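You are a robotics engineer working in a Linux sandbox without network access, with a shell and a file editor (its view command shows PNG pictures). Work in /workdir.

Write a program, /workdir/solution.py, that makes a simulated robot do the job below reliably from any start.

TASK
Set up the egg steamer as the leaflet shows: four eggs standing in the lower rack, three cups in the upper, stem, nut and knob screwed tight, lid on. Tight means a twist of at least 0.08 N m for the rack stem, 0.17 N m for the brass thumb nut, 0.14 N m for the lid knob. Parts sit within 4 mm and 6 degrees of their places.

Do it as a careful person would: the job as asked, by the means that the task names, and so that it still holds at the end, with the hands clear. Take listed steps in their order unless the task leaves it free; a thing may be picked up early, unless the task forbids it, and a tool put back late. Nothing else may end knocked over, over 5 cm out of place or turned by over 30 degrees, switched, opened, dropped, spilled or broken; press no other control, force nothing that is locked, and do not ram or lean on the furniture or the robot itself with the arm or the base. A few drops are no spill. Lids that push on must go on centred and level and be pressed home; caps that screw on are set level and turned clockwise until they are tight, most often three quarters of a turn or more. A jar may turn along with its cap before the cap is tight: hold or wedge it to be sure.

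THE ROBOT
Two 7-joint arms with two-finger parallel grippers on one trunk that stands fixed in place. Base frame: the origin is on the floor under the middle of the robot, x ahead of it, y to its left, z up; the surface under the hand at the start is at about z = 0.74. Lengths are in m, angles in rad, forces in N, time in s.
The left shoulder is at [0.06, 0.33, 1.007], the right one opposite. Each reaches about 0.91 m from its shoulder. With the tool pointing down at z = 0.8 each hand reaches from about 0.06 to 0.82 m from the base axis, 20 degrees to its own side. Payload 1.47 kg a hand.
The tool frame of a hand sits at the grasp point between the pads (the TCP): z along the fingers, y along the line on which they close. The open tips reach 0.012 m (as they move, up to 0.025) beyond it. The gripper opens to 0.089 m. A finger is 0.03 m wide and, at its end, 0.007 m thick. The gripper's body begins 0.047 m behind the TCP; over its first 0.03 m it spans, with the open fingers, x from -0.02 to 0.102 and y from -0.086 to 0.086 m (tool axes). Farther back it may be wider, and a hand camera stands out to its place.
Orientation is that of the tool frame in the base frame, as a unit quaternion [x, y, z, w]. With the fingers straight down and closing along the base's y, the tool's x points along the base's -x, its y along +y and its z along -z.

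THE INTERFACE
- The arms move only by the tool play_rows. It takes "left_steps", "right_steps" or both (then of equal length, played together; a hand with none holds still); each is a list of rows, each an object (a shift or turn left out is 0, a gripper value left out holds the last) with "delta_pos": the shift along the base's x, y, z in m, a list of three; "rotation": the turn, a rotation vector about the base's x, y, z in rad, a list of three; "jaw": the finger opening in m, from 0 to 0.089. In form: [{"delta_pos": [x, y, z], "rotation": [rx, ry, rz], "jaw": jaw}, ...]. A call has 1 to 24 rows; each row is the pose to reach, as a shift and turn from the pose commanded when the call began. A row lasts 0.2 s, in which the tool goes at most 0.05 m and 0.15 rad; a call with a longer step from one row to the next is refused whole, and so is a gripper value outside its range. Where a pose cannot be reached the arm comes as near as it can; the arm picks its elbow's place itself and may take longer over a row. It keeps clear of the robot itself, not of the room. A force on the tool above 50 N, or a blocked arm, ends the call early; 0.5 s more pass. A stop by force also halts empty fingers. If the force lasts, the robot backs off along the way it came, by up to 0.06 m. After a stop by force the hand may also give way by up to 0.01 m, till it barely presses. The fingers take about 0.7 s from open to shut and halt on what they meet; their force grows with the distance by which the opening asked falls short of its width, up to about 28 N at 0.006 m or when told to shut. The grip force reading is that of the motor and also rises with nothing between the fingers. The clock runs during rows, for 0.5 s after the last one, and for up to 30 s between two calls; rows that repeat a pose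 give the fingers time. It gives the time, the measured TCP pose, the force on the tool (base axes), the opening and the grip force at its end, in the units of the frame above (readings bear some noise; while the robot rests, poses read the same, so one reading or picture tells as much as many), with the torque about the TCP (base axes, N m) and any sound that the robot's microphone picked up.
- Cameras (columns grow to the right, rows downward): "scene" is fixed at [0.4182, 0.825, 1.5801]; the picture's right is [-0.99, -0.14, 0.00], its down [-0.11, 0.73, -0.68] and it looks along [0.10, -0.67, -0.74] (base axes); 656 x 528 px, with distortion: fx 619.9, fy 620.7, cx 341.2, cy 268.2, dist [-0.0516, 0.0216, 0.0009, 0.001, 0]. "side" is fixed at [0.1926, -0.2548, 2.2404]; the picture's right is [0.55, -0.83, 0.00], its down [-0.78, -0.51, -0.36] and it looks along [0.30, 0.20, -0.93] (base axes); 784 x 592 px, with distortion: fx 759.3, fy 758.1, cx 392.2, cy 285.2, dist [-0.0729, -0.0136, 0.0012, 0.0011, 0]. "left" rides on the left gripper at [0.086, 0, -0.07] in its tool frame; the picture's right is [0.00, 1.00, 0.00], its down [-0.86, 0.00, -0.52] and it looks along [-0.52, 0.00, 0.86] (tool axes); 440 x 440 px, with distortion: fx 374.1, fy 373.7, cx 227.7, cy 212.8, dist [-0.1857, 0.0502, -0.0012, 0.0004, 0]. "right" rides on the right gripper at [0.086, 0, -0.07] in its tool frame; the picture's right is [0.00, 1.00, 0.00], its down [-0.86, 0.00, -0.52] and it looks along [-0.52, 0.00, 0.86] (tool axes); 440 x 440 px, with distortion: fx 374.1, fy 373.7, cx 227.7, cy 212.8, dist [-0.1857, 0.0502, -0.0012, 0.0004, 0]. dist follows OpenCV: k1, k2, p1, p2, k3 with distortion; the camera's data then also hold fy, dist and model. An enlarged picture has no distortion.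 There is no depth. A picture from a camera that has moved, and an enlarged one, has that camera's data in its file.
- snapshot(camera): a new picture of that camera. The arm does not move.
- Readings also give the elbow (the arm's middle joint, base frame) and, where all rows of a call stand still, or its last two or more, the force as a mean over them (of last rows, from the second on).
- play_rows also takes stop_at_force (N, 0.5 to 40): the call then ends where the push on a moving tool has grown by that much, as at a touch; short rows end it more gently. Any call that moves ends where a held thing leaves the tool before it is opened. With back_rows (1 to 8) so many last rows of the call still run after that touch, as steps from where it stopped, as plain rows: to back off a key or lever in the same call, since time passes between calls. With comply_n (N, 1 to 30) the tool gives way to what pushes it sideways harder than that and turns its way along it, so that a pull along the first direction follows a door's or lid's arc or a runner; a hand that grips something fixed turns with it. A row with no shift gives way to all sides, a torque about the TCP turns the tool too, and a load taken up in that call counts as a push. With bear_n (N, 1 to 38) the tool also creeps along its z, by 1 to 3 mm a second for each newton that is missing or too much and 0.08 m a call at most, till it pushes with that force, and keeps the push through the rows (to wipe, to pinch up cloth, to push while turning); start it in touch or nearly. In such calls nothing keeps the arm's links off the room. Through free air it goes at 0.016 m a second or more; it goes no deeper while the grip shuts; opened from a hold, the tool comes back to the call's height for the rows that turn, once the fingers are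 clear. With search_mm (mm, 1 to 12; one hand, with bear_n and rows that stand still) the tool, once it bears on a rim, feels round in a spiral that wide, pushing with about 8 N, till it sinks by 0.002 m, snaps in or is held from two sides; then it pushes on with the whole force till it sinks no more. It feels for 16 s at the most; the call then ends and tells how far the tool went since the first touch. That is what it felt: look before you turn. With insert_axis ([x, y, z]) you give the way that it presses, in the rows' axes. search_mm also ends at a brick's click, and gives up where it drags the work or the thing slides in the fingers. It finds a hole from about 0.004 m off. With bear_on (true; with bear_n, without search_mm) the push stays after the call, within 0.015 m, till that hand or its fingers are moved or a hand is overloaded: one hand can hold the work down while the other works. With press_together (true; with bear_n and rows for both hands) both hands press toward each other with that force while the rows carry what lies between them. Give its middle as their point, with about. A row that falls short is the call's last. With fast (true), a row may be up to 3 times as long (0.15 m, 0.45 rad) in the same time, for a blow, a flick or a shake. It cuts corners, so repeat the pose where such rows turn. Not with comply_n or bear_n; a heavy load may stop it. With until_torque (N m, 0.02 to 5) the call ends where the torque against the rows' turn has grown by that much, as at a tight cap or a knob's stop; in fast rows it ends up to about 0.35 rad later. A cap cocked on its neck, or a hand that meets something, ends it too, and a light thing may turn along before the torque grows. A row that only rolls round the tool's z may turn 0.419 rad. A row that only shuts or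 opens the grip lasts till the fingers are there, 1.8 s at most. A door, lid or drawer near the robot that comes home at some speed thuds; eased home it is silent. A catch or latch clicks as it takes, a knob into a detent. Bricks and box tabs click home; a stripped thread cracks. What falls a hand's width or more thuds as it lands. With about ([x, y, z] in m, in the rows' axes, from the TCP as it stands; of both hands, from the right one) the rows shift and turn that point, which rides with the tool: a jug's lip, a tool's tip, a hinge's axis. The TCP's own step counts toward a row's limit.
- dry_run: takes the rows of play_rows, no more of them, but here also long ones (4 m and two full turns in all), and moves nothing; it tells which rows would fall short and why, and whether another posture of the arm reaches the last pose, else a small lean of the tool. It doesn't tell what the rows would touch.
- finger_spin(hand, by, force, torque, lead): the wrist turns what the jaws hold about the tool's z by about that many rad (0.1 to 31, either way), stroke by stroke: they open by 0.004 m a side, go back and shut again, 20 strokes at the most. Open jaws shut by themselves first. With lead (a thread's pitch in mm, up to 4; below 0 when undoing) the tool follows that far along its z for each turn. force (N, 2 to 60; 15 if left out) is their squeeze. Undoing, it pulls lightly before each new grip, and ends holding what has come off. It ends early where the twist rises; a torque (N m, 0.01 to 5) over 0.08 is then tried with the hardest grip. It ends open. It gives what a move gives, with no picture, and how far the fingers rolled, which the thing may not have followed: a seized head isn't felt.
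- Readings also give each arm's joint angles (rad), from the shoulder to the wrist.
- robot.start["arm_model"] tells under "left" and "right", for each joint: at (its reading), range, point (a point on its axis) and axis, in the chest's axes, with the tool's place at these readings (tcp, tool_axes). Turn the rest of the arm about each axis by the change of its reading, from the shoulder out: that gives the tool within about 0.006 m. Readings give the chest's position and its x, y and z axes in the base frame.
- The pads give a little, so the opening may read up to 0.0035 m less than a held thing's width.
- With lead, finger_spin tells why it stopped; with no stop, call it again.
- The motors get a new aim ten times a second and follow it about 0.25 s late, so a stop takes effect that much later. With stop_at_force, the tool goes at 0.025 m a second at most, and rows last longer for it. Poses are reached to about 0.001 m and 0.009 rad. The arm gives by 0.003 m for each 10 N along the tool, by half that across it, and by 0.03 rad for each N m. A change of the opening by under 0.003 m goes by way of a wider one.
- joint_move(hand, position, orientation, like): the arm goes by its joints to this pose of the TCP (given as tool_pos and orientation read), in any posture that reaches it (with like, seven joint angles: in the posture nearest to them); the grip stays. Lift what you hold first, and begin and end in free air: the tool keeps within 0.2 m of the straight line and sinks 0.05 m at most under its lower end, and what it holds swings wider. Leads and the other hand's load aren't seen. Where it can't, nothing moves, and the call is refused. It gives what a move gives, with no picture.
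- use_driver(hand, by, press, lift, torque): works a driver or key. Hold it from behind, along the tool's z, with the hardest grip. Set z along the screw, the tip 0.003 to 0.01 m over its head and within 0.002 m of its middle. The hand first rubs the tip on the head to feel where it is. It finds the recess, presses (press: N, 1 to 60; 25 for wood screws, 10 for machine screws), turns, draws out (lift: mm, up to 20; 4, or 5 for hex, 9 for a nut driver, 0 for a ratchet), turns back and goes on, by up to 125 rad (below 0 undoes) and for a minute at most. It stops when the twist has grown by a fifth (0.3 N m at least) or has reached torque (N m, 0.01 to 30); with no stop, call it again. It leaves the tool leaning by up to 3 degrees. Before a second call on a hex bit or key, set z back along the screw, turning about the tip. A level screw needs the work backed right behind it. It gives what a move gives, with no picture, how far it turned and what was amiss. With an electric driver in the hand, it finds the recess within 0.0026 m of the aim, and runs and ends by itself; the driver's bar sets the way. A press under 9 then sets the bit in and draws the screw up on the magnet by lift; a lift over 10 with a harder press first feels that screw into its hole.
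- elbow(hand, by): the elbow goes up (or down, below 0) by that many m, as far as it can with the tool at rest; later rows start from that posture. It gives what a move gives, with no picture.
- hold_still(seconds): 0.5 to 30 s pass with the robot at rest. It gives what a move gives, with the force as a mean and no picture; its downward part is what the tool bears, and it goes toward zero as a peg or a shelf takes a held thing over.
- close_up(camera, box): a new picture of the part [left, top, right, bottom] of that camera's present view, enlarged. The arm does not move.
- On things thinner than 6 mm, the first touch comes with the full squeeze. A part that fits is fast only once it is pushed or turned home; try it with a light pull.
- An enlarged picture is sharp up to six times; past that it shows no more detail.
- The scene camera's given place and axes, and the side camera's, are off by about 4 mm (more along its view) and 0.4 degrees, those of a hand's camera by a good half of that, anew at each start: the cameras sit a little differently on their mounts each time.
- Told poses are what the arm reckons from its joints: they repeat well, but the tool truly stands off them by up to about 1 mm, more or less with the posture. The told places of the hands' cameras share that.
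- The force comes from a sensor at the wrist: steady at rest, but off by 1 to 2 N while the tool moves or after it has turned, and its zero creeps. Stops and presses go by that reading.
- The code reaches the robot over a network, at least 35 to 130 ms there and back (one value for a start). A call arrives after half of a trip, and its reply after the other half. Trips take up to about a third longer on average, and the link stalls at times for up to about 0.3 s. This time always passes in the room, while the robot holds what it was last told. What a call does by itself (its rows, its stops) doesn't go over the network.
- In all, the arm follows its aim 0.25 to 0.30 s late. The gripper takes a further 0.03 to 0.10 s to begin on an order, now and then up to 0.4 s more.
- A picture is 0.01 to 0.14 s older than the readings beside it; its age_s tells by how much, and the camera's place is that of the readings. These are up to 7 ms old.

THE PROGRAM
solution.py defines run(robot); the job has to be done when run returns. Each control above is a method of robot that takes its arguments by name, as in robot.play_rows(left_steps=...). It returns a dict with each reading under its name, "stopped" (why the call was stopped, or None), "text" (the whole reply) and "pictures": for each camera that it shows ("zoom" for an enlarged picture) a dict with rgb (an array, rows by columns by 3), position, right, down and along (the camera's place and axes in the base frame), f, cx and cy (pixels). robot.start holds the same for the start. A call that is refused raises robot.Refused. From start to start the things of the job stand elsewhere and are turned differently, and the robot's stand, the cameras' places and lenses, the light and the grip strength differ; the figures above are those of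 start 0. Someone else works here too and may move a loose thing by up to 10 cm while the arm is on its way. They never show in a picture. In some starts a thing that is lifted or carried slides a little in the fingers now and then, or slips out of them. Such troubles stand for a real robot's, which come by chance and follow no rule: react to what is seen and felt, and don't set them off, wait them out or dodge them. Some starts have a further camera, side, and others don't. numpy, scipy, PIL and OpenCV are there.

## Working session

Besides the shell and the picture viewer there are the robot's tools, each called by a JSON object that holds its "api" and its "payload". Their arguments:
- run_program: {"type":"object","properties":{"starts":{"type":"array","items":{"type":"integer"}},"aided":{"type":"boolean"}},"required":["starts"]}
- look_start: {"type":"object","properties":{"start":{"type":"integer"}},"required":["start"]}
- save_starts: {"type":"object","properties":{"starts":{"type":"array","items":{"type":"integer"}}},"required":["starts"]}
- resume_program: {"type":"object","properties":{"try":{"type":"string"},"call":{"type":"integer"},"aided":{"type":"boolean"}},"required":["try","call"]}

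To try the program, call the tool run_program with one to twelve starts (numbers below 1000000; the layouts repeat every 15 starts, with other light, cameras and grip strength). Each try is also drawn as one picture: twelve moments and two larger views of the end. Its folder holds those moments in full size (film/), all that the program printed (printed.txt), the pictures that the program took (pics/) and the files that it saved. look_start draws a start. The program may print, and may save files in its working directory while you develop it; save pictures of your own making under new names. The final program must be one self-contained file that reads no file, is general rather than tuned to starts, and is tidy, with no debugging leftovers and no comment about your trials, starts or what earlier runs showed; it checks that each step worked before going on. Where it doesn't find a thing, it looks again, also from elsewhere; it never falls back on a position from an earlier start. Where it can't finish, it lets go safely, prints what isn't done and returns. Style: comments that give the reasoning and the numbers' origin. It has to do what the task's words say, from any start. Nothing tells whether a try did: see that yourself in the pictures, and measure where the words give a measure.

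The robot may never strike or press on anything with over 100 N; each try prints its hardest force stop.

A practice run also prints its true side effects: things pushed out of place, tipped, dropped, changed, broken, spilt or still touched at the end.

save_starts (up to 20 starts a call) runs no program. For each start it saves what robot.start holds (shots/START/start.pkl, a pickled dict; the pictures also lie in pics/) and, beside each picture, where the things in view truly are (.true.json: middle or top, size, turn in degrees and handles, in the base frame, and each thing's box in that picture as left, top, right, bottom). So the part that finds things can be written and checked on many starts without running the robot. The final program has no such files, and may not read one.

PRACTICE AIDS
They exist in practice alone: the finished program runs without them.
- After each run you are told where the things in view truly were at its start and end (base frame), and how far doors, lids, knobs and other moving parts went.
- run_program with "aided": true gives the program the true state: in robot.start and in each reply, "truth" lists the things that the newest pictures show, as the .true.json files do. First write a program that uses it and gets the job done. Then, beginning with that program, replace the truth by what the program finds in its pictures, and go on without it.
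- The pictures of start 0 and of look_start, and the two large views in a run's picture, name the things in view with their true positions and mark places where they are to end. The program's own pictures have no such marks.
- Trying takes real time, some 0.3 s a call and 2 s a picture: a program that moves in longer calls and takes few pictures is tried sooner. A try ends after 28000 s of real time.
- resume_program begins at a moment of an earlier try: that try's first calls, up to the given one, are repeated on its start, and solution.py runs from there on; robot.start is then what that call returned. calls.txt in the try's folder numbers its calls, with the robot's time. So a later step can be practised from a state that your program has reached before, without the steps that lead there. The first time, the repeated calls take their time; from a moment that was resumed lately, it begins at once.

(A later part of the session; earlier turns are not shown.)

```bash
cd /workdir && wc -l dev/src/*.py dev/*.py
```

```text
   107 dev/src/00_head.py
   148 dev/src/10_shapes.py
    54 dev/src/12_parts.py
   286 dev/src/20_vision.py
   204 dev/src/25_scene.py
   172 dev/src/30_arm.py
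   141 dev/src/35_plan.py
   273 dev/src/40_job.py
    78 dev/base0.py
    39 dev/cal0.py
    20 dev/cal1.py
    20 dev/cal2.py
    28 dev/cal3.py
    44 dev/cal4.py
    49 dev/cal5.py
    43 dev/dv.py
   110 dev/hooks.py
    84 dev/measure.py
    15 dev/mont.py
     3 dev/sub.py
    21 dev/t_det.py
    22 dev/t_elbow.py
    24 dev/t_plan.py
    35 dev/t_screw.py
    21 dev/t_survey.py
  2041 total
```

```bash
cd /workdir && cat dev/src/00_head.py dev/src/10_shapes.py dev/src/12_parts.py
```

```text
import functools
import itertools

import cv2
import numpy as np
from scipy.spatial.transform import Rotation

MM = 1e-3
DEG = np.pi / 180
UP = np.array([0.0, 0.0, 1.0])


def unit(v):
    return v / np.maximum(np.linalg.norm(v, axis=-1, keepdims=True), 1e-12)


def turn(rotation_vector):
    return Rotation.from_rotvec(rotation_vector).as_matrix()


def turn_of(matrix):
    return Rotation.from_matrix(matrix).as_rotvec()


def wrap(angle, period=2 * np.pi):
    return (angle + period / 2) % period - period / 2


def level(heading):
    """The level unit vector with this heading."""
    return np.stack([np.cos(heading), np.sin(heading), 0 * heading], -1)


def heading_of(v):
    return np.arctan2(v[1], v[0])


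def angle_between(a, b):
    return np.arctan2(np.linalg.norm(np.cross(a, b)), np.dot(a, b))


def swing(a, b):
    """The shortest turn that takes direction a to direction b."""
    axis = np.cross(a, b)
    if np.linalg.norm(axis) < 1e-9:
        axis = np.cross(a, [0.6, 0.8, 0.1])
    return turn(unit(axis) * angle_between(a, b))


class Pose:
    """A place p and an orientation R (its axes are the columns)."""

    def __init__(self, p, R=None):
        self.p = np.array(p, float)
        self.R = np.eye(3) if R is None else np.array(R, float)

    def __matmul__(self, other):
        return Pose(self.p + self.R @ other.p, self.R @ other.R)

    def inverse(self):
        return Pose(-self.R.T @ self.p, self.R.T)

    def out(self, points):
        return np.asarray(points) @ self.R.T + self.p

    def into(self, points):
        return (np.asarray(points) - self.p) @ self.R

    def shifted(self, by):
        return Pose(self.p + by, self.R)

    def turned(self, R, about=None):
        about = self.p if about is None else about
        return Pose(about + R @ (self.p - about), R @ self.R)

    def toward(self, other, share):
        return Pose(self.p + share * (other.p - self.p), turn(share * turn_of(other.R @ self.R.T)) @ self.R)

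    @property
    def axis(self):
        return self.R[:, 2]

    @property
    def tilt(self):
        return angle_between(self.axis, UP)

    @property
    def yaw(self):
        return heading_of((swing(self.axis, UP) @ self.R)[:, 0])


def upright(p, yaw=0.0):
    return Pose(p, turn(UP * yaw))


def ramp(value, low, high):
    return np.clip((value - low) / (high - low), 0, 1)


def grid(*axes):
    """All combinations of the values, as rows."""
    return np.stack(np.meshgrid(*axes, indexing="ij"), -1).reshape(-1, len(axes))


def span(half, step):
    """Values from -half to half that include zero."""
    return np.arange(-round(half / step), round(half / step) + 1) * step


# ---------------------------------------------------------------------------------------------------------------
# The parts. All are turned shapes, so one outline (radius, height above the foot) gives a part's edges in a picture,
# what it hides, and the room that it takes. The figures, in mm, are measured in close views from several sides.
# ---------------------------------------------------------------------------------------------------------------

def dotted(a, b, spacing):
    count = int(np.ceil(np.linalg.norm(b - a) / spacing))
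    return a + (b - a) * (np.arange(count)[:, None] + 0.5) / count


def wired(wires, spacing):
    """Points along straight edges, and the edges' directions."""
    points = [dotted(a, b, spacing) for a, b in wires]
    return np.vstack(points), unit(np.repeat(wires[:, 1] - wires[:, 0], [len(p) for p in points], 0))


class Shape:
    def __init__(self, name, outline, holes=None, wires=(), folds=0, skip=(), tint=None, rests=(), grip=None):
        """outline runs out along the foot, up the outside and back in. holes is (count, pitch radius, radius, height,
        heading of the first). wires are further straight edges. The shape repeats `folds` times in a turn (0: it is
        round). skip lists corners of the outline that show no edge. tint names its colour, and rests are the tilts in
        degrees at which it lies when it has fallen over."""
        self.name, self.folds, self.tint, self.rests, self.grip = name, folds, tint, np.array(rests) * DEG, grip
        self.outline = np.array(outline, float) * MM
        self.holes, self.wires = holes, np.array(wires, float).reshape(-1, 2, 3) * MM
        self.radius, self.height = self.outline.max(0)
        self.middle = UP * self.height / 2
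        self.start, self.step = self.outline, np.roll(self.outline, -1, 0) - self.outline
        self.normal = unit(self.step[:, ::-1] * [1, -1])
        self.real = 2 * self.start[:, 0] + self.step[:, 0] > 0  # all but the piece on the axis
        self.outer = self.real & (self.normal[:, 0] > -1e-6)
        before = np.roll(self.normal, 1, 0)
        sharp = ((before * self.normal).sum(1) < np.cos(32 * DEG)) & (self.start[:, 0] > 0)
        convex = before[:, 0] * self.normal[:, 1] > before[:, 1] * self.normal[:, 0]
        self.blunt = ~sharp & convex & self.outer & np.roll(self.outer, 1)
        # An edge is a row: where it starts (radius, height, angle), how these change along it, and the way out of the
        # part there (radial, upward).
        self.circles = np.array([[*self.start[k], 0, 0, 0, 2 * np.pi, *unit(before[k] + self.normal[k])]
                                 for k in np.flatnonzero(sharp) if k not in skip]).reshape(-1, 8)

    def hole_centres(self):
        count, pitch, _, height, first = self.holes
        return level(first * DEG + np.arange(count) * 2 * np.pi / count) * pitch * MM + UP * height * MM

    def edges(self, eye, spacing, plain=False):
        """Points on the edges seen from `eye`, and the edges' directions there, all in the part's own frame. plain
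        leaves out what depends on how the part is turned about its axis."""
        # A side shows as an outline where it turns away from the eye: `limit` round from the eye's direction. Where
        # that angle jumps at a blunt corner, the outline runs along the corner.
        nr, nz = np.maximum(self.normal[:, 0], 1e-6), self.normal[:, 1]
        cosine = (self.start[:, 0] - nz * (eye[2] - self.start[:, 1]) / nr) / max(np.hypot(eye[0], eye[1]), 1e-6)
        limit = np.arccos(np.clip(cosine, -1, 1))
        sides = np.c_[self.start, limit, self.step, 0 * limit, self.normal][self.outer & (np.abs(cosine) < 1)]
        arcs = np.c_[self.start, limit, 0 * self.step, np.roll(limit, 1) - limit, self.normal][self.blunt]
        rows = np.vstack([sides, arcs])
        rows = np.vstack([self.circles, rows, rows * [1, 1, -1, 1, 1, -1, 1, 1]])
        centres = np.zeros((len(rows), 3))
        if self.holes and not plain:
            rows = np.vstack([rows] + [[self.holes[2] * MM, 0, 0, 0, 0, 2 * np.pi, 0, 1]] * self.holes[0])
            centres = np.vstack([centres, self.hole_centres()])
        slant = np.linalg.norm(unit(eye - self.middle)[:2])
        lengths = slant * np.hypot(rows[:, 3], rows[:, 4]) + np.abs(rows[:, 0] * rows[:, 5])
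        counts = np.minimum(np.round(lengths / spacing + 0.1), 160).astype(int)
        row = np.repeat(np.arange(len(rows)), counts)
        share = (np.arange(len(row)) - (counts.cumsum() - counts)[row] + 0.5) / counts[row]
        r, z, angle = (rows[row, :3] + share[:, None] * rows[row, 3:6]).T[..., None]
        dr, dz, turning, nr, nz = rows[row, 3:].T[..., None]
        out = level(heading_of(eye) + angle[:, 0])
        points = centres[row] + r * out + z * UP
        along = dr * out + dz * UP + turning * out[:, [1, 0, 2]] * [-1, 1, 0]
        outward = nr * out + nz * UP
        if len(self.wires) and not plain:
            more, ways = wired(self.wires, spacing)
            points, along, outward = np.vstack([points, more]), np.vstack([along, ways]), np.vstack([outward, 0 * more])
        seen = ~self.hides(points + 0.2 * MM * outward, eye)
        return points[seen], unit(along[seen])

    def hides(self, points, eye):
        """Whether the line from each point to the eye cuts one of the cones or flats that the outline sweeps."""
        d = eye - points
        a = (d[:, :2] ** 2).sum(1)[:, None]
        b = (points[:, :2] * d[:, :2]).sum(1)[:, None]
        c = (points[:, :2] ** 2).sum(1)[:, None]
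        (r0, z0), (dr, dz) = self.start[self.real].T, self.step[self.real].T
        dz = np.where(np.abs(dz) < 1e-6, 1e-6, dz)
        # Along the ray, the share s of the outline's piece is linear in t, and so is the radius there.
        s0, s1 = (points[:, 2:] - z0) / dz, d[:, 2:] / dz
        e, f = r0 + dr * s0, dr * s1
        qa, qb, qc = a - f * f, b - e * f, c - e * e
        square = qb * qb - qa * qc
        hit = np.zeros(square.shape, bool)
        for sign in (-1, 1):
            t = (-qb + sign * np.sqrt(np.maximum(square, 0))) / np.where(np.abs(qa) < 1e-15, 1e-15, qa)
            s = s0 + s1 * t
            hit |= (square > 0) & (t > 0) & (t < 1) & (s >= 0) & (s <= 1)
        return hit.any(1)

    @functools.lru_cache(None)
    def skin(self, spacing):
        """Points spread over the surface (own frame)."""
        points = [dotted(a, b, spacing) for a, b in self.wires]
        for start, step in zip(self.start[self.real], self.step[self.real]):
            count = int(np.ceil(np.linalg.norm(step) / spacing))
            for r, z in start + step * np.arange(count)[:, None] / count:
                around = max(1, int(np.ceil(2 * np.pi * r / spacing)))
                points.append(r * level(np.arange(around) * 2 * np.pi / around) + z * UP)
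        return np.vstack(points)

    @property
    def inner(self):
        """Points that lie well within the outline from every side, and so show the part's colour."""
        return self.middle + 0.8 * (self.skin(self.radius / 3) - self.middle)

    def lowest(self, pose):
        """The height of the part's lowest point. The egg rack's legs are not in its outline, but its foot is theirs."""
        return pose.p[2] + min((self.outline @ [-np.sin(pose.tilt), np.cos(pose.tilt)]).min(), 0)


class Board:
    """A flat thing with straight edges: its corners, the edges that show, and a rim that stands round it."""
    folds, tint, rests, middle, height = 1, "grey", (), np.zeros(3), 0.0

    def __init__(self, name, corners, wires):
        self.name, self.corners, self.wires = name, np.array(corners, float) * MM, np.array(wires, float) * MM
        self.radius = np.abs(self.corners[:, :2]).max()
        rim = wired(self.wires, 0.02)[0]
        self.inner = rim + 0.1 * (self.corners.mean(0) - rim)

    def covers(self, points):
        return ((points[..., :2] > self.corners[0, :2]) & (points[..., :2] < self.corners[2, :2])).all(-1)

    def edges(self, eye, spacing, plain=False):
        return wired(self.wires, 3 * spacing)

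    def hides(self, points, eye):
        a, b, _, d = self.corners
        sight = eye - points
        share = ((a - points) @ np.cross(b - a, d - a)) / (sight @ np.cross(b - a, d - a) + 1e-12)
        on = (points + share[:, None] * sight - a) @ np.transpose([side / (side @ side) for side in (b - a, d - a)])
        return (share > 0.02) & (share < 1) & ((on > 0) & (on < 1)).all(1)

    @functools.lru_cache(None)
    def skin(self, spacing):
        a, b, _, d = self.corners
        sheet = dotted(a, b, spacing)[:, None] + dotted(0 * a, d - a, spacing)
        return np.vstack([sheet.reshape(-1, 3)] + [dotted(a, b, spacing) for a, b in self.wires])
class Grip:
    """Where a part is held: across `width`, round the point `height` up its axis (or as far out as `wall`), which lies
    one of `depths` behind the fingertips; the deeper the better. The hand stays above `floor`, to clear the part's own
    plate. gentle: it is not to be squeezed hard."""

    def __init__(self, width, height, depths, wall=0, floor=-np.inf, gentle=False):
        self.width, self.height, self.depths, self.wall = width * MM, height * MM, np.array(depths) * MM, wall * MM
        self.floor, self.gentle = floor * MM, gentle


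def egg_outline():
    """44 by 56 mm and widest 25.5 mm above the blunt end; the pointed half is slimmer than an ellipse."""
    low, high = np.linspace(0, np.pi / 2, 8), np.linspace(0, np.pi / 2, 9)[1:]
    return np.r_[np.c_[22 * np.sin(low), 25.5 - 25.5 * np.cos(low)],
                 np.c_[22 * np.cos(high) * (1 - 0.06 * np.sin(high)), 25.5 + 30.7 * np.sin(high)]].round(3)


def stud(foot, top):
    """An M6 stud with its chamfer."""
    return [(3, foot), (3, top - 1), (2, top), (0, top)]


HANDLES = ([[(side * x, -13, 42), (side * x, 13, 42)] for side in (-1, 1) for x in (117.5, 123.5)]
           + [[(side * 93, y, 42), (side * 112, y, 42)] for side in (-1, 1) for y in (-29.5, -23.5, 23.5, 29.5)])

POT = Shape("pot", [(0, 0), (84, 0), (89, 8), (90.3, 52), (87.8, 52), (87, 5), (0, 5)], wires=HANDLES, folds=2,
            skip=(1, 2, 5))
EGG_RACK = Shape("egg rack", [(0, 12), (83, 12), (83, 15), (7.9, 15), (7.9, 40)] + stud(40, 51),
                 holes=(4, 51, 17.2, 15, 45), folds=4, skip=(1,), grip=Grip(16, 30, (10, 7, 4, 1), floor=17))
STEM = Shape("stem", [(0, 0), (7.4, 0), (7.4, 51.8)] + stud(51.8, 77), tint="grey", rests=(90,),
             grip=Grip(14.8, 38, (14, 9, 5, 3)))
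EGG = Shape("egg", egg_outline(), tint="brown", rests=(35, 65, 100), grip=Grip(44, 25.5, (13, 11, 8.5, 6), gentle=True))
RING = Shape("ring", [(83.7, 0), (86.5, 0), (86.5, 6), (90.3, 6), (90.3, 78), (87.8, 78), (87.8, 10.5), (83.7, 10.5)],
             skip=(0, 1, 2), grip=Grip(2.5, 64, (15, 10), wall=89, floor=40))
CUP_RACK = Shape("cup rack", [(3.5, 0), (83, 0), (83, 3), (9, 3), (9, 16), (4.5, 16), (3.5, 15)],
                 holes=(3, 49, 24.1, 3, 0), folds=3, skip=(0, 1, 6), grip=Grip(18, 11, (6, 4.5, 3, 1.5), floor=4.5))
NUT = Shape("nut", [(4, 0), (13, 0), (13, 13), (4, 13), (3.3, 12.3), (3.3, 0.7)], skip=(4, 5), tint="yellow",
            rests=(90,), grip=Grip(26, 8.5, (6.5, 5, 3.5, 2)))
CUP = Shape("cup", [(0, 0), (19.2, 0), (24.2, 15.5), (27, 15.5), (27, 24.6), (24.5, 24.6), (18, 2.5), (0, 2.5)],
            tint="yellow", rests=(63, 180), grip=Grip(54, 21.5, (10, 4, 3, 2, 1)))
LID = Shape("lid", [(0, 0), (84, 0), (84, 6), (91.8, 6), (91.8, 9.7), (84.2, 9.7), (84.1, 9.6), (60, 17.5), (30, 23),
                    (11.7, 24.5), (11.7, 31)] + stud(31, 42), skip=(1, 2, 3, 6),
            grip=Grip(23.4, 29, (3.5, 2.5, 1.5), floor=24.8))
KNOB = Shape("knob", [(0, 0), (10.8, 0), (10.8, 12), (17.9, 16), (17.9, 23.2), (17.5, 24.6), (16.5, 25.6), (15.1, 26),
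                      (0, 26)], skip=(2, 3), tint="black", rests=(66, 180), grip=Grip(35.8, 19.5, (11, 8, 6, 4)))

# What stands about them: the rings on the egg tray, the trays and the leaflet.
EGG_HOLDER = Shape("egg holder", [(17.3, 0), (20.3, 0), (20.3, 12.5), (17.3, 12.5)], skip=(0,), tint="grey")
TRAY_FLOOR = 4 * MM
TRAY = Board("tray", [(-163, -158, 4), (163, -158, 4), (163, 158, 4), (-163, 158, 4)],
             [[(x, -152, 10), (x, 152, 10)] for x in (-164, -161, 161, 164)]
             + [[(-157, y, 10), (157, y, 10)] for y in (-159, -156, 156, 159)])
LEAFLET = Board("leaflet", [(-30, -212, 5), (-30, 212, 5), (155, 212, 260), (155, -212, 260)],
                [[(-30, -212, 5), (-30, 212, 5)]] + [[(-30, y, 5), (44, y, 107)] for y in (-212, 212)])
```

```bash
cd /workdir && cat dev/src/20_vision.py
```

```text
# ---------------------------------------------------------------------------------------------------------------
# Pictures, and fitting shapes to their edges.
# ---------------------------------------------------------------------------------------------------------------

class View:
    """A picture with its camera. The camera's frame has x to the right, y down and z along the view."""

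    def __init__(self, picture, wood=None):
        self.rgb = picture["rgb"]
        axes = np.stack([picture["right"], picture["down"], picture["along"]], 1)
        self.camera = self.told = Pose(picture["position"], Rotation.from_matrix(axes).as_matrix())
        self.focal = np.array([picture["f"], picture.get("fy", picture["f"])], float)
        self.centre = np.array([picture["cx"], picture["cy"]], float)
        self.dist = np.array(picture.get("dist", np.zeros(5)), float)
        self.size = np.array(self.rgb.shape[1::-1])
        self.blocked = np.zeros(self.rgb.shape[:2], np.uint8)
        self.smooth = cv2.GaussianBlur(self.rgb.astype(np.float32), (0, 0), 0.8)
        self._directions, self._tints = {}, None
        # Red over green and green over blue, as logarithms, hardly change between sun and shade.
        logs = np.log(self.smooth + 8)
        self.chroma, self.light = logs[..., :2] - logs[..., 1:], logs[..., 1]
        self.wood = self.wood_chroma() if wood is None else wood

    def wood_chroma(self):
        """The table's colour, which shows this camera's cast. It is about (0.23, 0.34), give or take 0.1."""
        alike = self.chroma[(np.abs(self.chroma - [0.25, 0.42]) < [0.2, 0.27]).all(2)]
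        return np.median(alike, 0) if len(alike) > 5000 else np.array([0.23, 0.34])

    def tint(self, name):
        """How much each pixel has this colour, from 0 to 1. Against the table, eggs stand at (0.33, 0.30), cups and
        brass at (0.1, 0.7), and all that is white, grey or black at (-0.21, -0.33)."""
        if self._tints is None:
            red, yellow = np.moveaxis(self.chroma - self.wood, 2, 0).astype(np.float32)
            grey = ramp(-red - yellow, 0.2, 0.35)
            darker = np.float32(np.median(self.light[self.blocked == 0])) - self.light
            self._tints = {"brown": ramp(red, 0.08, 0.18) * ramp(red - yellow, -0.3, -0.15),
                           "yellow": ramp(yellow - np.maximum(red, 0), 0.1, 0.25),
                           "grey": grey, "black": grey * ramp(darker, 0.3, 0.6)}
        return self._tints[name]

    def specks(self, size):
        """How much each pixel differs in brightness from most of those within `size` pixels, from 0 to 1."""
        light = (45 * self.light).astype(np.uint8)
        return ramp(cv2.absdiff(light, cv2.medianBlur(light, int(size) | 1)) / np.float32(45), 0.06, 0.25)

    def project(self, points, camera=None):
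        q = (camera or self.camera).into(points)
        depth = np.maximum(q[..., 2], 1e-3)
        x, y = q[..., 0] / depth, q[..., 1] / depth
        if self.dist.any():
            k1, k2, p1, p2, k3 = self.dist
            r2 = np.minimum(x * x + y * y, 1.2)  # the lens model folds back far outside the picture
            gain = 1 + r2 * (k1 + r2 * (k2 + r2 * k3))
            x, y = (x * gain + 2 * p1 * x * y + p2 * (r2 + 2 * x * x),
                    y * gain + 2 * p2 * x * y + p1 * (r2 + 2 * y * y))
        return np.stack([x, y], -1) * self.focal + self.centre

    def rays(self, pixels):
        matrix = np.array([[self.focal[0], 0, self.centre[0]], [0, self.focal[1], self.centre[1]], [0, 0, 1]])
        flat = cv2.undistortPoints(np.array(pixels, float).reshape(-1, 1, 2), matrix, self.dist)[:, 0]
        return unit(np.c_[flat, np.ones(len(flat))]) @ self.camera.R.T

    def on_plane(self, pixels, z):
        rays = self.rays(pixels)
        return self.camera.p + rays * ((z - self.camera.p[2]) / np.minimum(rays[:, 2], -1e-3))[:, None]

    def pixel_size(self, point):
        return max(self.camera.into(point)[2], 0.02) / self.focal[0]

    def shows(self, pixels, margin=2):
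        inside = ((pixels >= margin) & (pixels <= self.size - 1 - margin)).all(-1)
        index = np.clip(pixels, 0, self.size - 1).round().astype(int)
        return inside & (self.blocked[index[..., 1], index[..., 0]] == 0)

    def block(self, corners):
        """Leaves out the part of the picture that a convex body (a finger) covers."""
        corners = corners[self.camera.into(corners)[:, 2] > 0.01]
        if len(corners) > 2:
            hull = cv2.convexHull(np.clip(self.project(corners), -9000, 9000).round().astype(np.int32))
            cv2.fillConvexPoly(self.blocked, hull, 1)

    def sample(self, image, pixels):
        flat = pixels.reshape(-1, pixels.shape[-2], 2).astype(np.float32)
        values = cv2.remap(image, flat, None, cv2.INTER_LINEAR, borderMode=cv2.BORDER_REPLICATE)
        return values.reshape(pixels.shape[:-1] + image.shape[2:])

    def directions(self, blur):
        """Edge strength times (cos, sin) of twice the edge's angle: light-on-dark and dark-on-light count alike, as
        steel mirrors its surroundings, and clutter averages to nothing."""
        if blur not in self._directions:
            gx, gy = (cv2.Scharr(self.smooth, -1, *d, scale=1 / 32) for d in ((1, 0), (0, 1)))
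            xx, yy, xy = (gx * gx).mean(2), (gy * gy).mean(2), (gx * gy).mean(2)
            floor = (FAINT + FAINT_SHARE * self.smooth.mean(2)) ** 2
            field = np.dstack([xx - yy, 2 * xy]) / (xx + yy + floor)[..., None]
            field[self.blocked > 0] = 0
            self._directions[blur] = cv2.GaussianBlur(field, (0, 0), blur) if blur else field
        return self._directions[blur]

    def outline(self, shape, pose, spacing, plain=False):
        """The part's edges every `spacing` pixels: points (own frame), their pixels, and the edges' normals there."""
        own, along = shape.edges(pose.into(self.camera.p), spacing * self.pixel_size(pose.out(shape.middle)), plain)
        pixels = self.project(pose.out(own))
        return own, pixels, unit(self.project(pose.out(own + 1e-4 * along)) - pixels)[:, ::-1] * [1, -1]

    def sees(self, points, others=()):
        seen = self.shows(self.project(points)) & (self.camera.into(points)[:, 2] > 0.02)
        sight = unit(points - self.camera.p)
        for other in others:
            way = other.middle - self.camera.p
            near = seen & (way @ way - (sight @ way) ** 2 < (1.5 * other.shape.radius + other.shape.middle[2]) ** 2)
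            if near.any():
                seen[near] = ~other.shape.hides(other.pose.into(points[near]), other.pose.into(self.camera.p))
        return seen


# An edge counts half where the picture changes by this many levels a pixel, plus this share of its brightness:
# about three times the grain.
FAINT, FAINT_SHARE = 1.5, 0.015


class Edges:
    """The picture's edge peaks along the normals of one part's outline, in one view."""

    def __init__(self, view, shape, pose, reach, plain=False, others=()):
        self.view = view
        outline = view.outline(shape, pose, 4.0, plain)
        seen = view.sees(pose.out(outline[0]), others)
        self.own, self.pixels, self.normals = (a[seen] for a in outline)
        self.count = len(self.own)
        self.seen = self.count / max(len(seen), 1)
        if not self.count:
            return
        steps = np.arange(-np.ceil(reach) - 2, np.ceil(reach) + 2.1, 0.5)
        line = self.pixels[:, None] + steps[:, None] * self.normals[:, None]
        along = self.normals[:, None, ::-1] * [1, -1]
        left, middle, right = (view.sample(view.smooth, line + k * along) for k in (-1, 0, 1))
        colour = (left + middle + right) / 3
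        across = np.sqrt(((colour[:, 2:] - colour[:, :-2]) ** 2).mean(2))
        sideways = np.sqrt(((right - left)[:, 1:-1] ** 2).mean(2)) / 2
        floor = FAINT + FAINT_SHARE * colour[:, 1:-1].mean(2)
        a, b, c = across[:, :-2], across[:, 1:-1], across[:, 2:]
        strength = (across ** 2 / (across ** 2 + floor ** 2 + 6 * sideways ** 2))[:, 1:-1]
        self.strength = np.where((b > a) & (b >= c) & view.shows(line[:, 2:-2], 1), strength, 0)
        self.offsets = steps[2:-2] + 0.25 * np.clip((a - c) / np.minimum(a - 2 * b + c, -1e-6), -1, 1)

    def moved(self, pose, camera=None):
        """How far each point lies along its normal when the part or the camera has this pose."""
        return ((self.view.project(pose.out(self.own), camera) - self.pixels) * self.normals).sum(1)

    def pull(self, moved, width):
        """For each point: the way to the peaks within about `width` pixels, and how much that counts."""
        gap = self.offsets - moved[:, None]
        weight = self.strength ** 2 * np.exp(-0.5 * (gap / width) ** 2)
        total = weight.sum(1)
        return (weight * gap).sum(1) / np.maximum(total, 1e-9), total / (total + 0.15)

    def support(self, moved, width=1.0):
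        """For each point: how strong an edge lies on it, from 0 to 1."""
        return (self.strength * np.exp(-0.5 * ((self.offsets - moved[..., None]) / width) ** 2)).max(-1)


def settle(residuals, state, apply, priors, widths, total=0.0):
    """Gauss-Newton on the pulls of the edges, which reach less and less far. residuals(state) lists (Edges, offsets);
    priors are the sizes that the steps are expected to have in all (zero holds one fixed), of which `total` is already
    made. Gives the state and the new total."""
    free, probes = np.flatnonzero(priors), 1e-5 * np.eye(len(priors))
    total = total + np.zeros(len(priors))
    for width in widths:
        now = residuals(state)
        gap, weight = (np.concatenate(a) for a in zip(*(edges.pull(moved, width) for edges, moved in now)))
        base = np.concatenate([moved for _, moved in now])
        slopes = np.stack([np.concatenate([moved for _, moved in residuals(apply(state, probes[k]))]) - base
                           for k in free], 1) / 1e-5
        weighted = slopes * (weight / (2 * width ** 2))[:, None]  # halved: neighbouring points share their errors
        step = np.zeros(len(priors))
        step[free] = np.linalg.solve(weighted.T @ slopes + np.diag(priors[free] ** -2.0),
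                                     weighted.T @ gap - total[free] / priors[free] ** 2)
        state, total = apply(state, step), total + step
    return state, total


class Thing:
    """A part somewhere. score tells how well the pictures bear that out, seen how much of its outline they show (1 is
    one whole outline)."""

    def __init__(self, shape, pose, score=0.0, seen=0.0):
        self.shape, self.pose, self.score, self.seen = shape, pose, score, seen

    @property
    def middle(self):
        return self.pose.out(self.shape.middle)

    def apart(self, other):
        return np.linalg.norm((self.middle - other.middle)[:2])


def showing(views, shape, pose, most=5):
    """The views whose field comes within the part's size of it, those that have it nearest their middle first."""
    middle = pose.out(shape.middle)
    off = [np.abs(view.project(middle) - view.size / 2).max() - shape.radius / view.pixel_size(middle)
           if view.camera.into(middle)[2] > 0.03 else np.inf for view in views]
    return [views[k] for k in np.argsort(off)[:most] if off[k] < views[k].size[0] / 2]


def judge(shape, pose, views, others=(), plain=False):
    """The share of the outline that lies on edges, lessened where the colour inside is wrong. Each view counts by how
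    much of the outline it shows, and a tenth of an outline is added as unsupported, so that a scrap proves little."""
    support = seen = 0.0
    for view in showing(views, shape, pose):
        edges = Edges(view, shape, pose, 2, plain, others)
        if edges.count:
            share = edges.support(np.zeros(edges.count)).mean()
            if shape.tint:
                points = pose.out(shape.inner)
                points = points[view.sees(points, others)]
                if len(points):
                    share *= 0.3 + 0.7 * view.sample(view.tint(shape.tint), view.project(points)[None]).mean()
            support, seen = support + share * edges.seen, seen + edges.seen
    return Thing(shape, pose, support / (seen + 0.1), seen)


def fit(shape, pose, views, priors, others=(), axes=np.eye(3), plain=False):
    """Moves the part onto its edges from a few pixels off. priors (mm and degrees) say how far it may be expected to
    shift along `axes` and to turn about them."""
    priors, total = np.array(priors, float) * np.repeat([MM, DEG], 3), 0.0

    def apply(pose, step):
        return pose.turned(turn(axes @ step[3:]), pose.out(shape.middle)).shifted(axes @ step[:3])

    for reach, widths in ((7, (3, 2.5, 2)), (4, (1.5, 1.5, 1)), (3, (1, 1))):
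        found = [Edges(view, shape, pose, reach, plain, others) for view in showing(views, shape, pose)]
        found = [edges for edges in found if edges.count]
        if found:
            pose, total = settle(lambda pose: [(edges, edges.moved(pose)) for edges in found], pose, apply, priors,
                                 widths, total)
    return judge(shape, pose, views, others, plain)


def match(shape, pose, shifts, views, step, others=(), plain=False):
    """For each shift of the pose, `step` apart: how well the pictures' edges run along the outline, roughly."""
    total, count = np.zeros(len(shifts)), np.zeros(len(shifts))
    for view in showing(views, shape, pose, 3):
        own, pixels, normals = view.outline(shape, pose, 5.0, plain)
        usable = np.flatnonzero(view.sees(pose.out(own), others) | ~view.shows(pixels))
        usable = usable[::1 + len(usable) // 90]
        if len(usable):
            pixels = view.project(pose.out(own[usable]) + shifts[:, None])
            blur = float(np.clip(round(0.5 * step / view.pixel_size(pose.out(shape.middle)) + 0.4), 1, 6))
            x, y = normals[usable].T
            along = (view.sample(view.directions(blur), pixels) * np.c_[x * x - y * y, 2 * x * y]).sum(2)
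            shown = view.shows(pixels)
            total, count = total + (along * shown).mean(1), count + shown.mean(1)
    return total / (count + 0.3)


def best_match(shape, poses, shifts, views, step, others=(), plain=False, keep=1):
    """The `keep` poses that match best, each at its best shift."""
    scores = np.array([match(shape, pose, shifts, views, step, others, plain) for pose in poses])
    return [poses[k].shifted(shifts[scores[k].argmax()]) for k in np.argsort(-scores.max(1))[:keep]]


def align(views, things):
    """Each hand's camera is also turned by some tenths of a degree, about the pads by which its place was set. Views of
    the same large parts from different sides tell by how much. Gives the corrected mounts."""
    sides = sorted({view.side for view in views})
    pads = CAMERA.into([0, 0, 0.005])

    def apply(state, step):
        turns, shifts = step[:3 * len(sides)].reshape(-1, 3), step[3 * len(sides):].reshape(-1, 3)
        return ({side: state[0][side].turned(turn(by), pads) for side, by in zip(sides, turns)},
                [pose.shifted(by) for pose, by in zip(state[1], shifts)])

    state = {view.side: view.told.inverse() @ view.camera for view in views}, [thing.pose for thing in things]
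    priors, total = np.r_[np.full(3 * len(sides), 0.25 * DEG), np.tile([3 * MM, 3 * MM, 0], len(things))], 0.0
    for reach, widths in ((5, (2, 2, 1.5)), (3, (1, 1))):
        found = [(k, Edges(view, thing.shape, state[1][k], reach, others=things[:k] + things[k + 1:]))
                 for k, thing in enumerate(things) for view in showing(views, thing.shape, thing.pose)]
        state, total = settle(lambda state: [(edges, edges.moved(state[1][k], edges.view.told @ state[0][edges.view.side]))
                                             for k, edges in found if edges.count], state, apply, priors, widths, total)
        for view in views:
            view.camera = view.told @ state[0][view.side]
    for thing, pose in zip(things, state[1]):
        thing.pose = pose
    return state[0]
```

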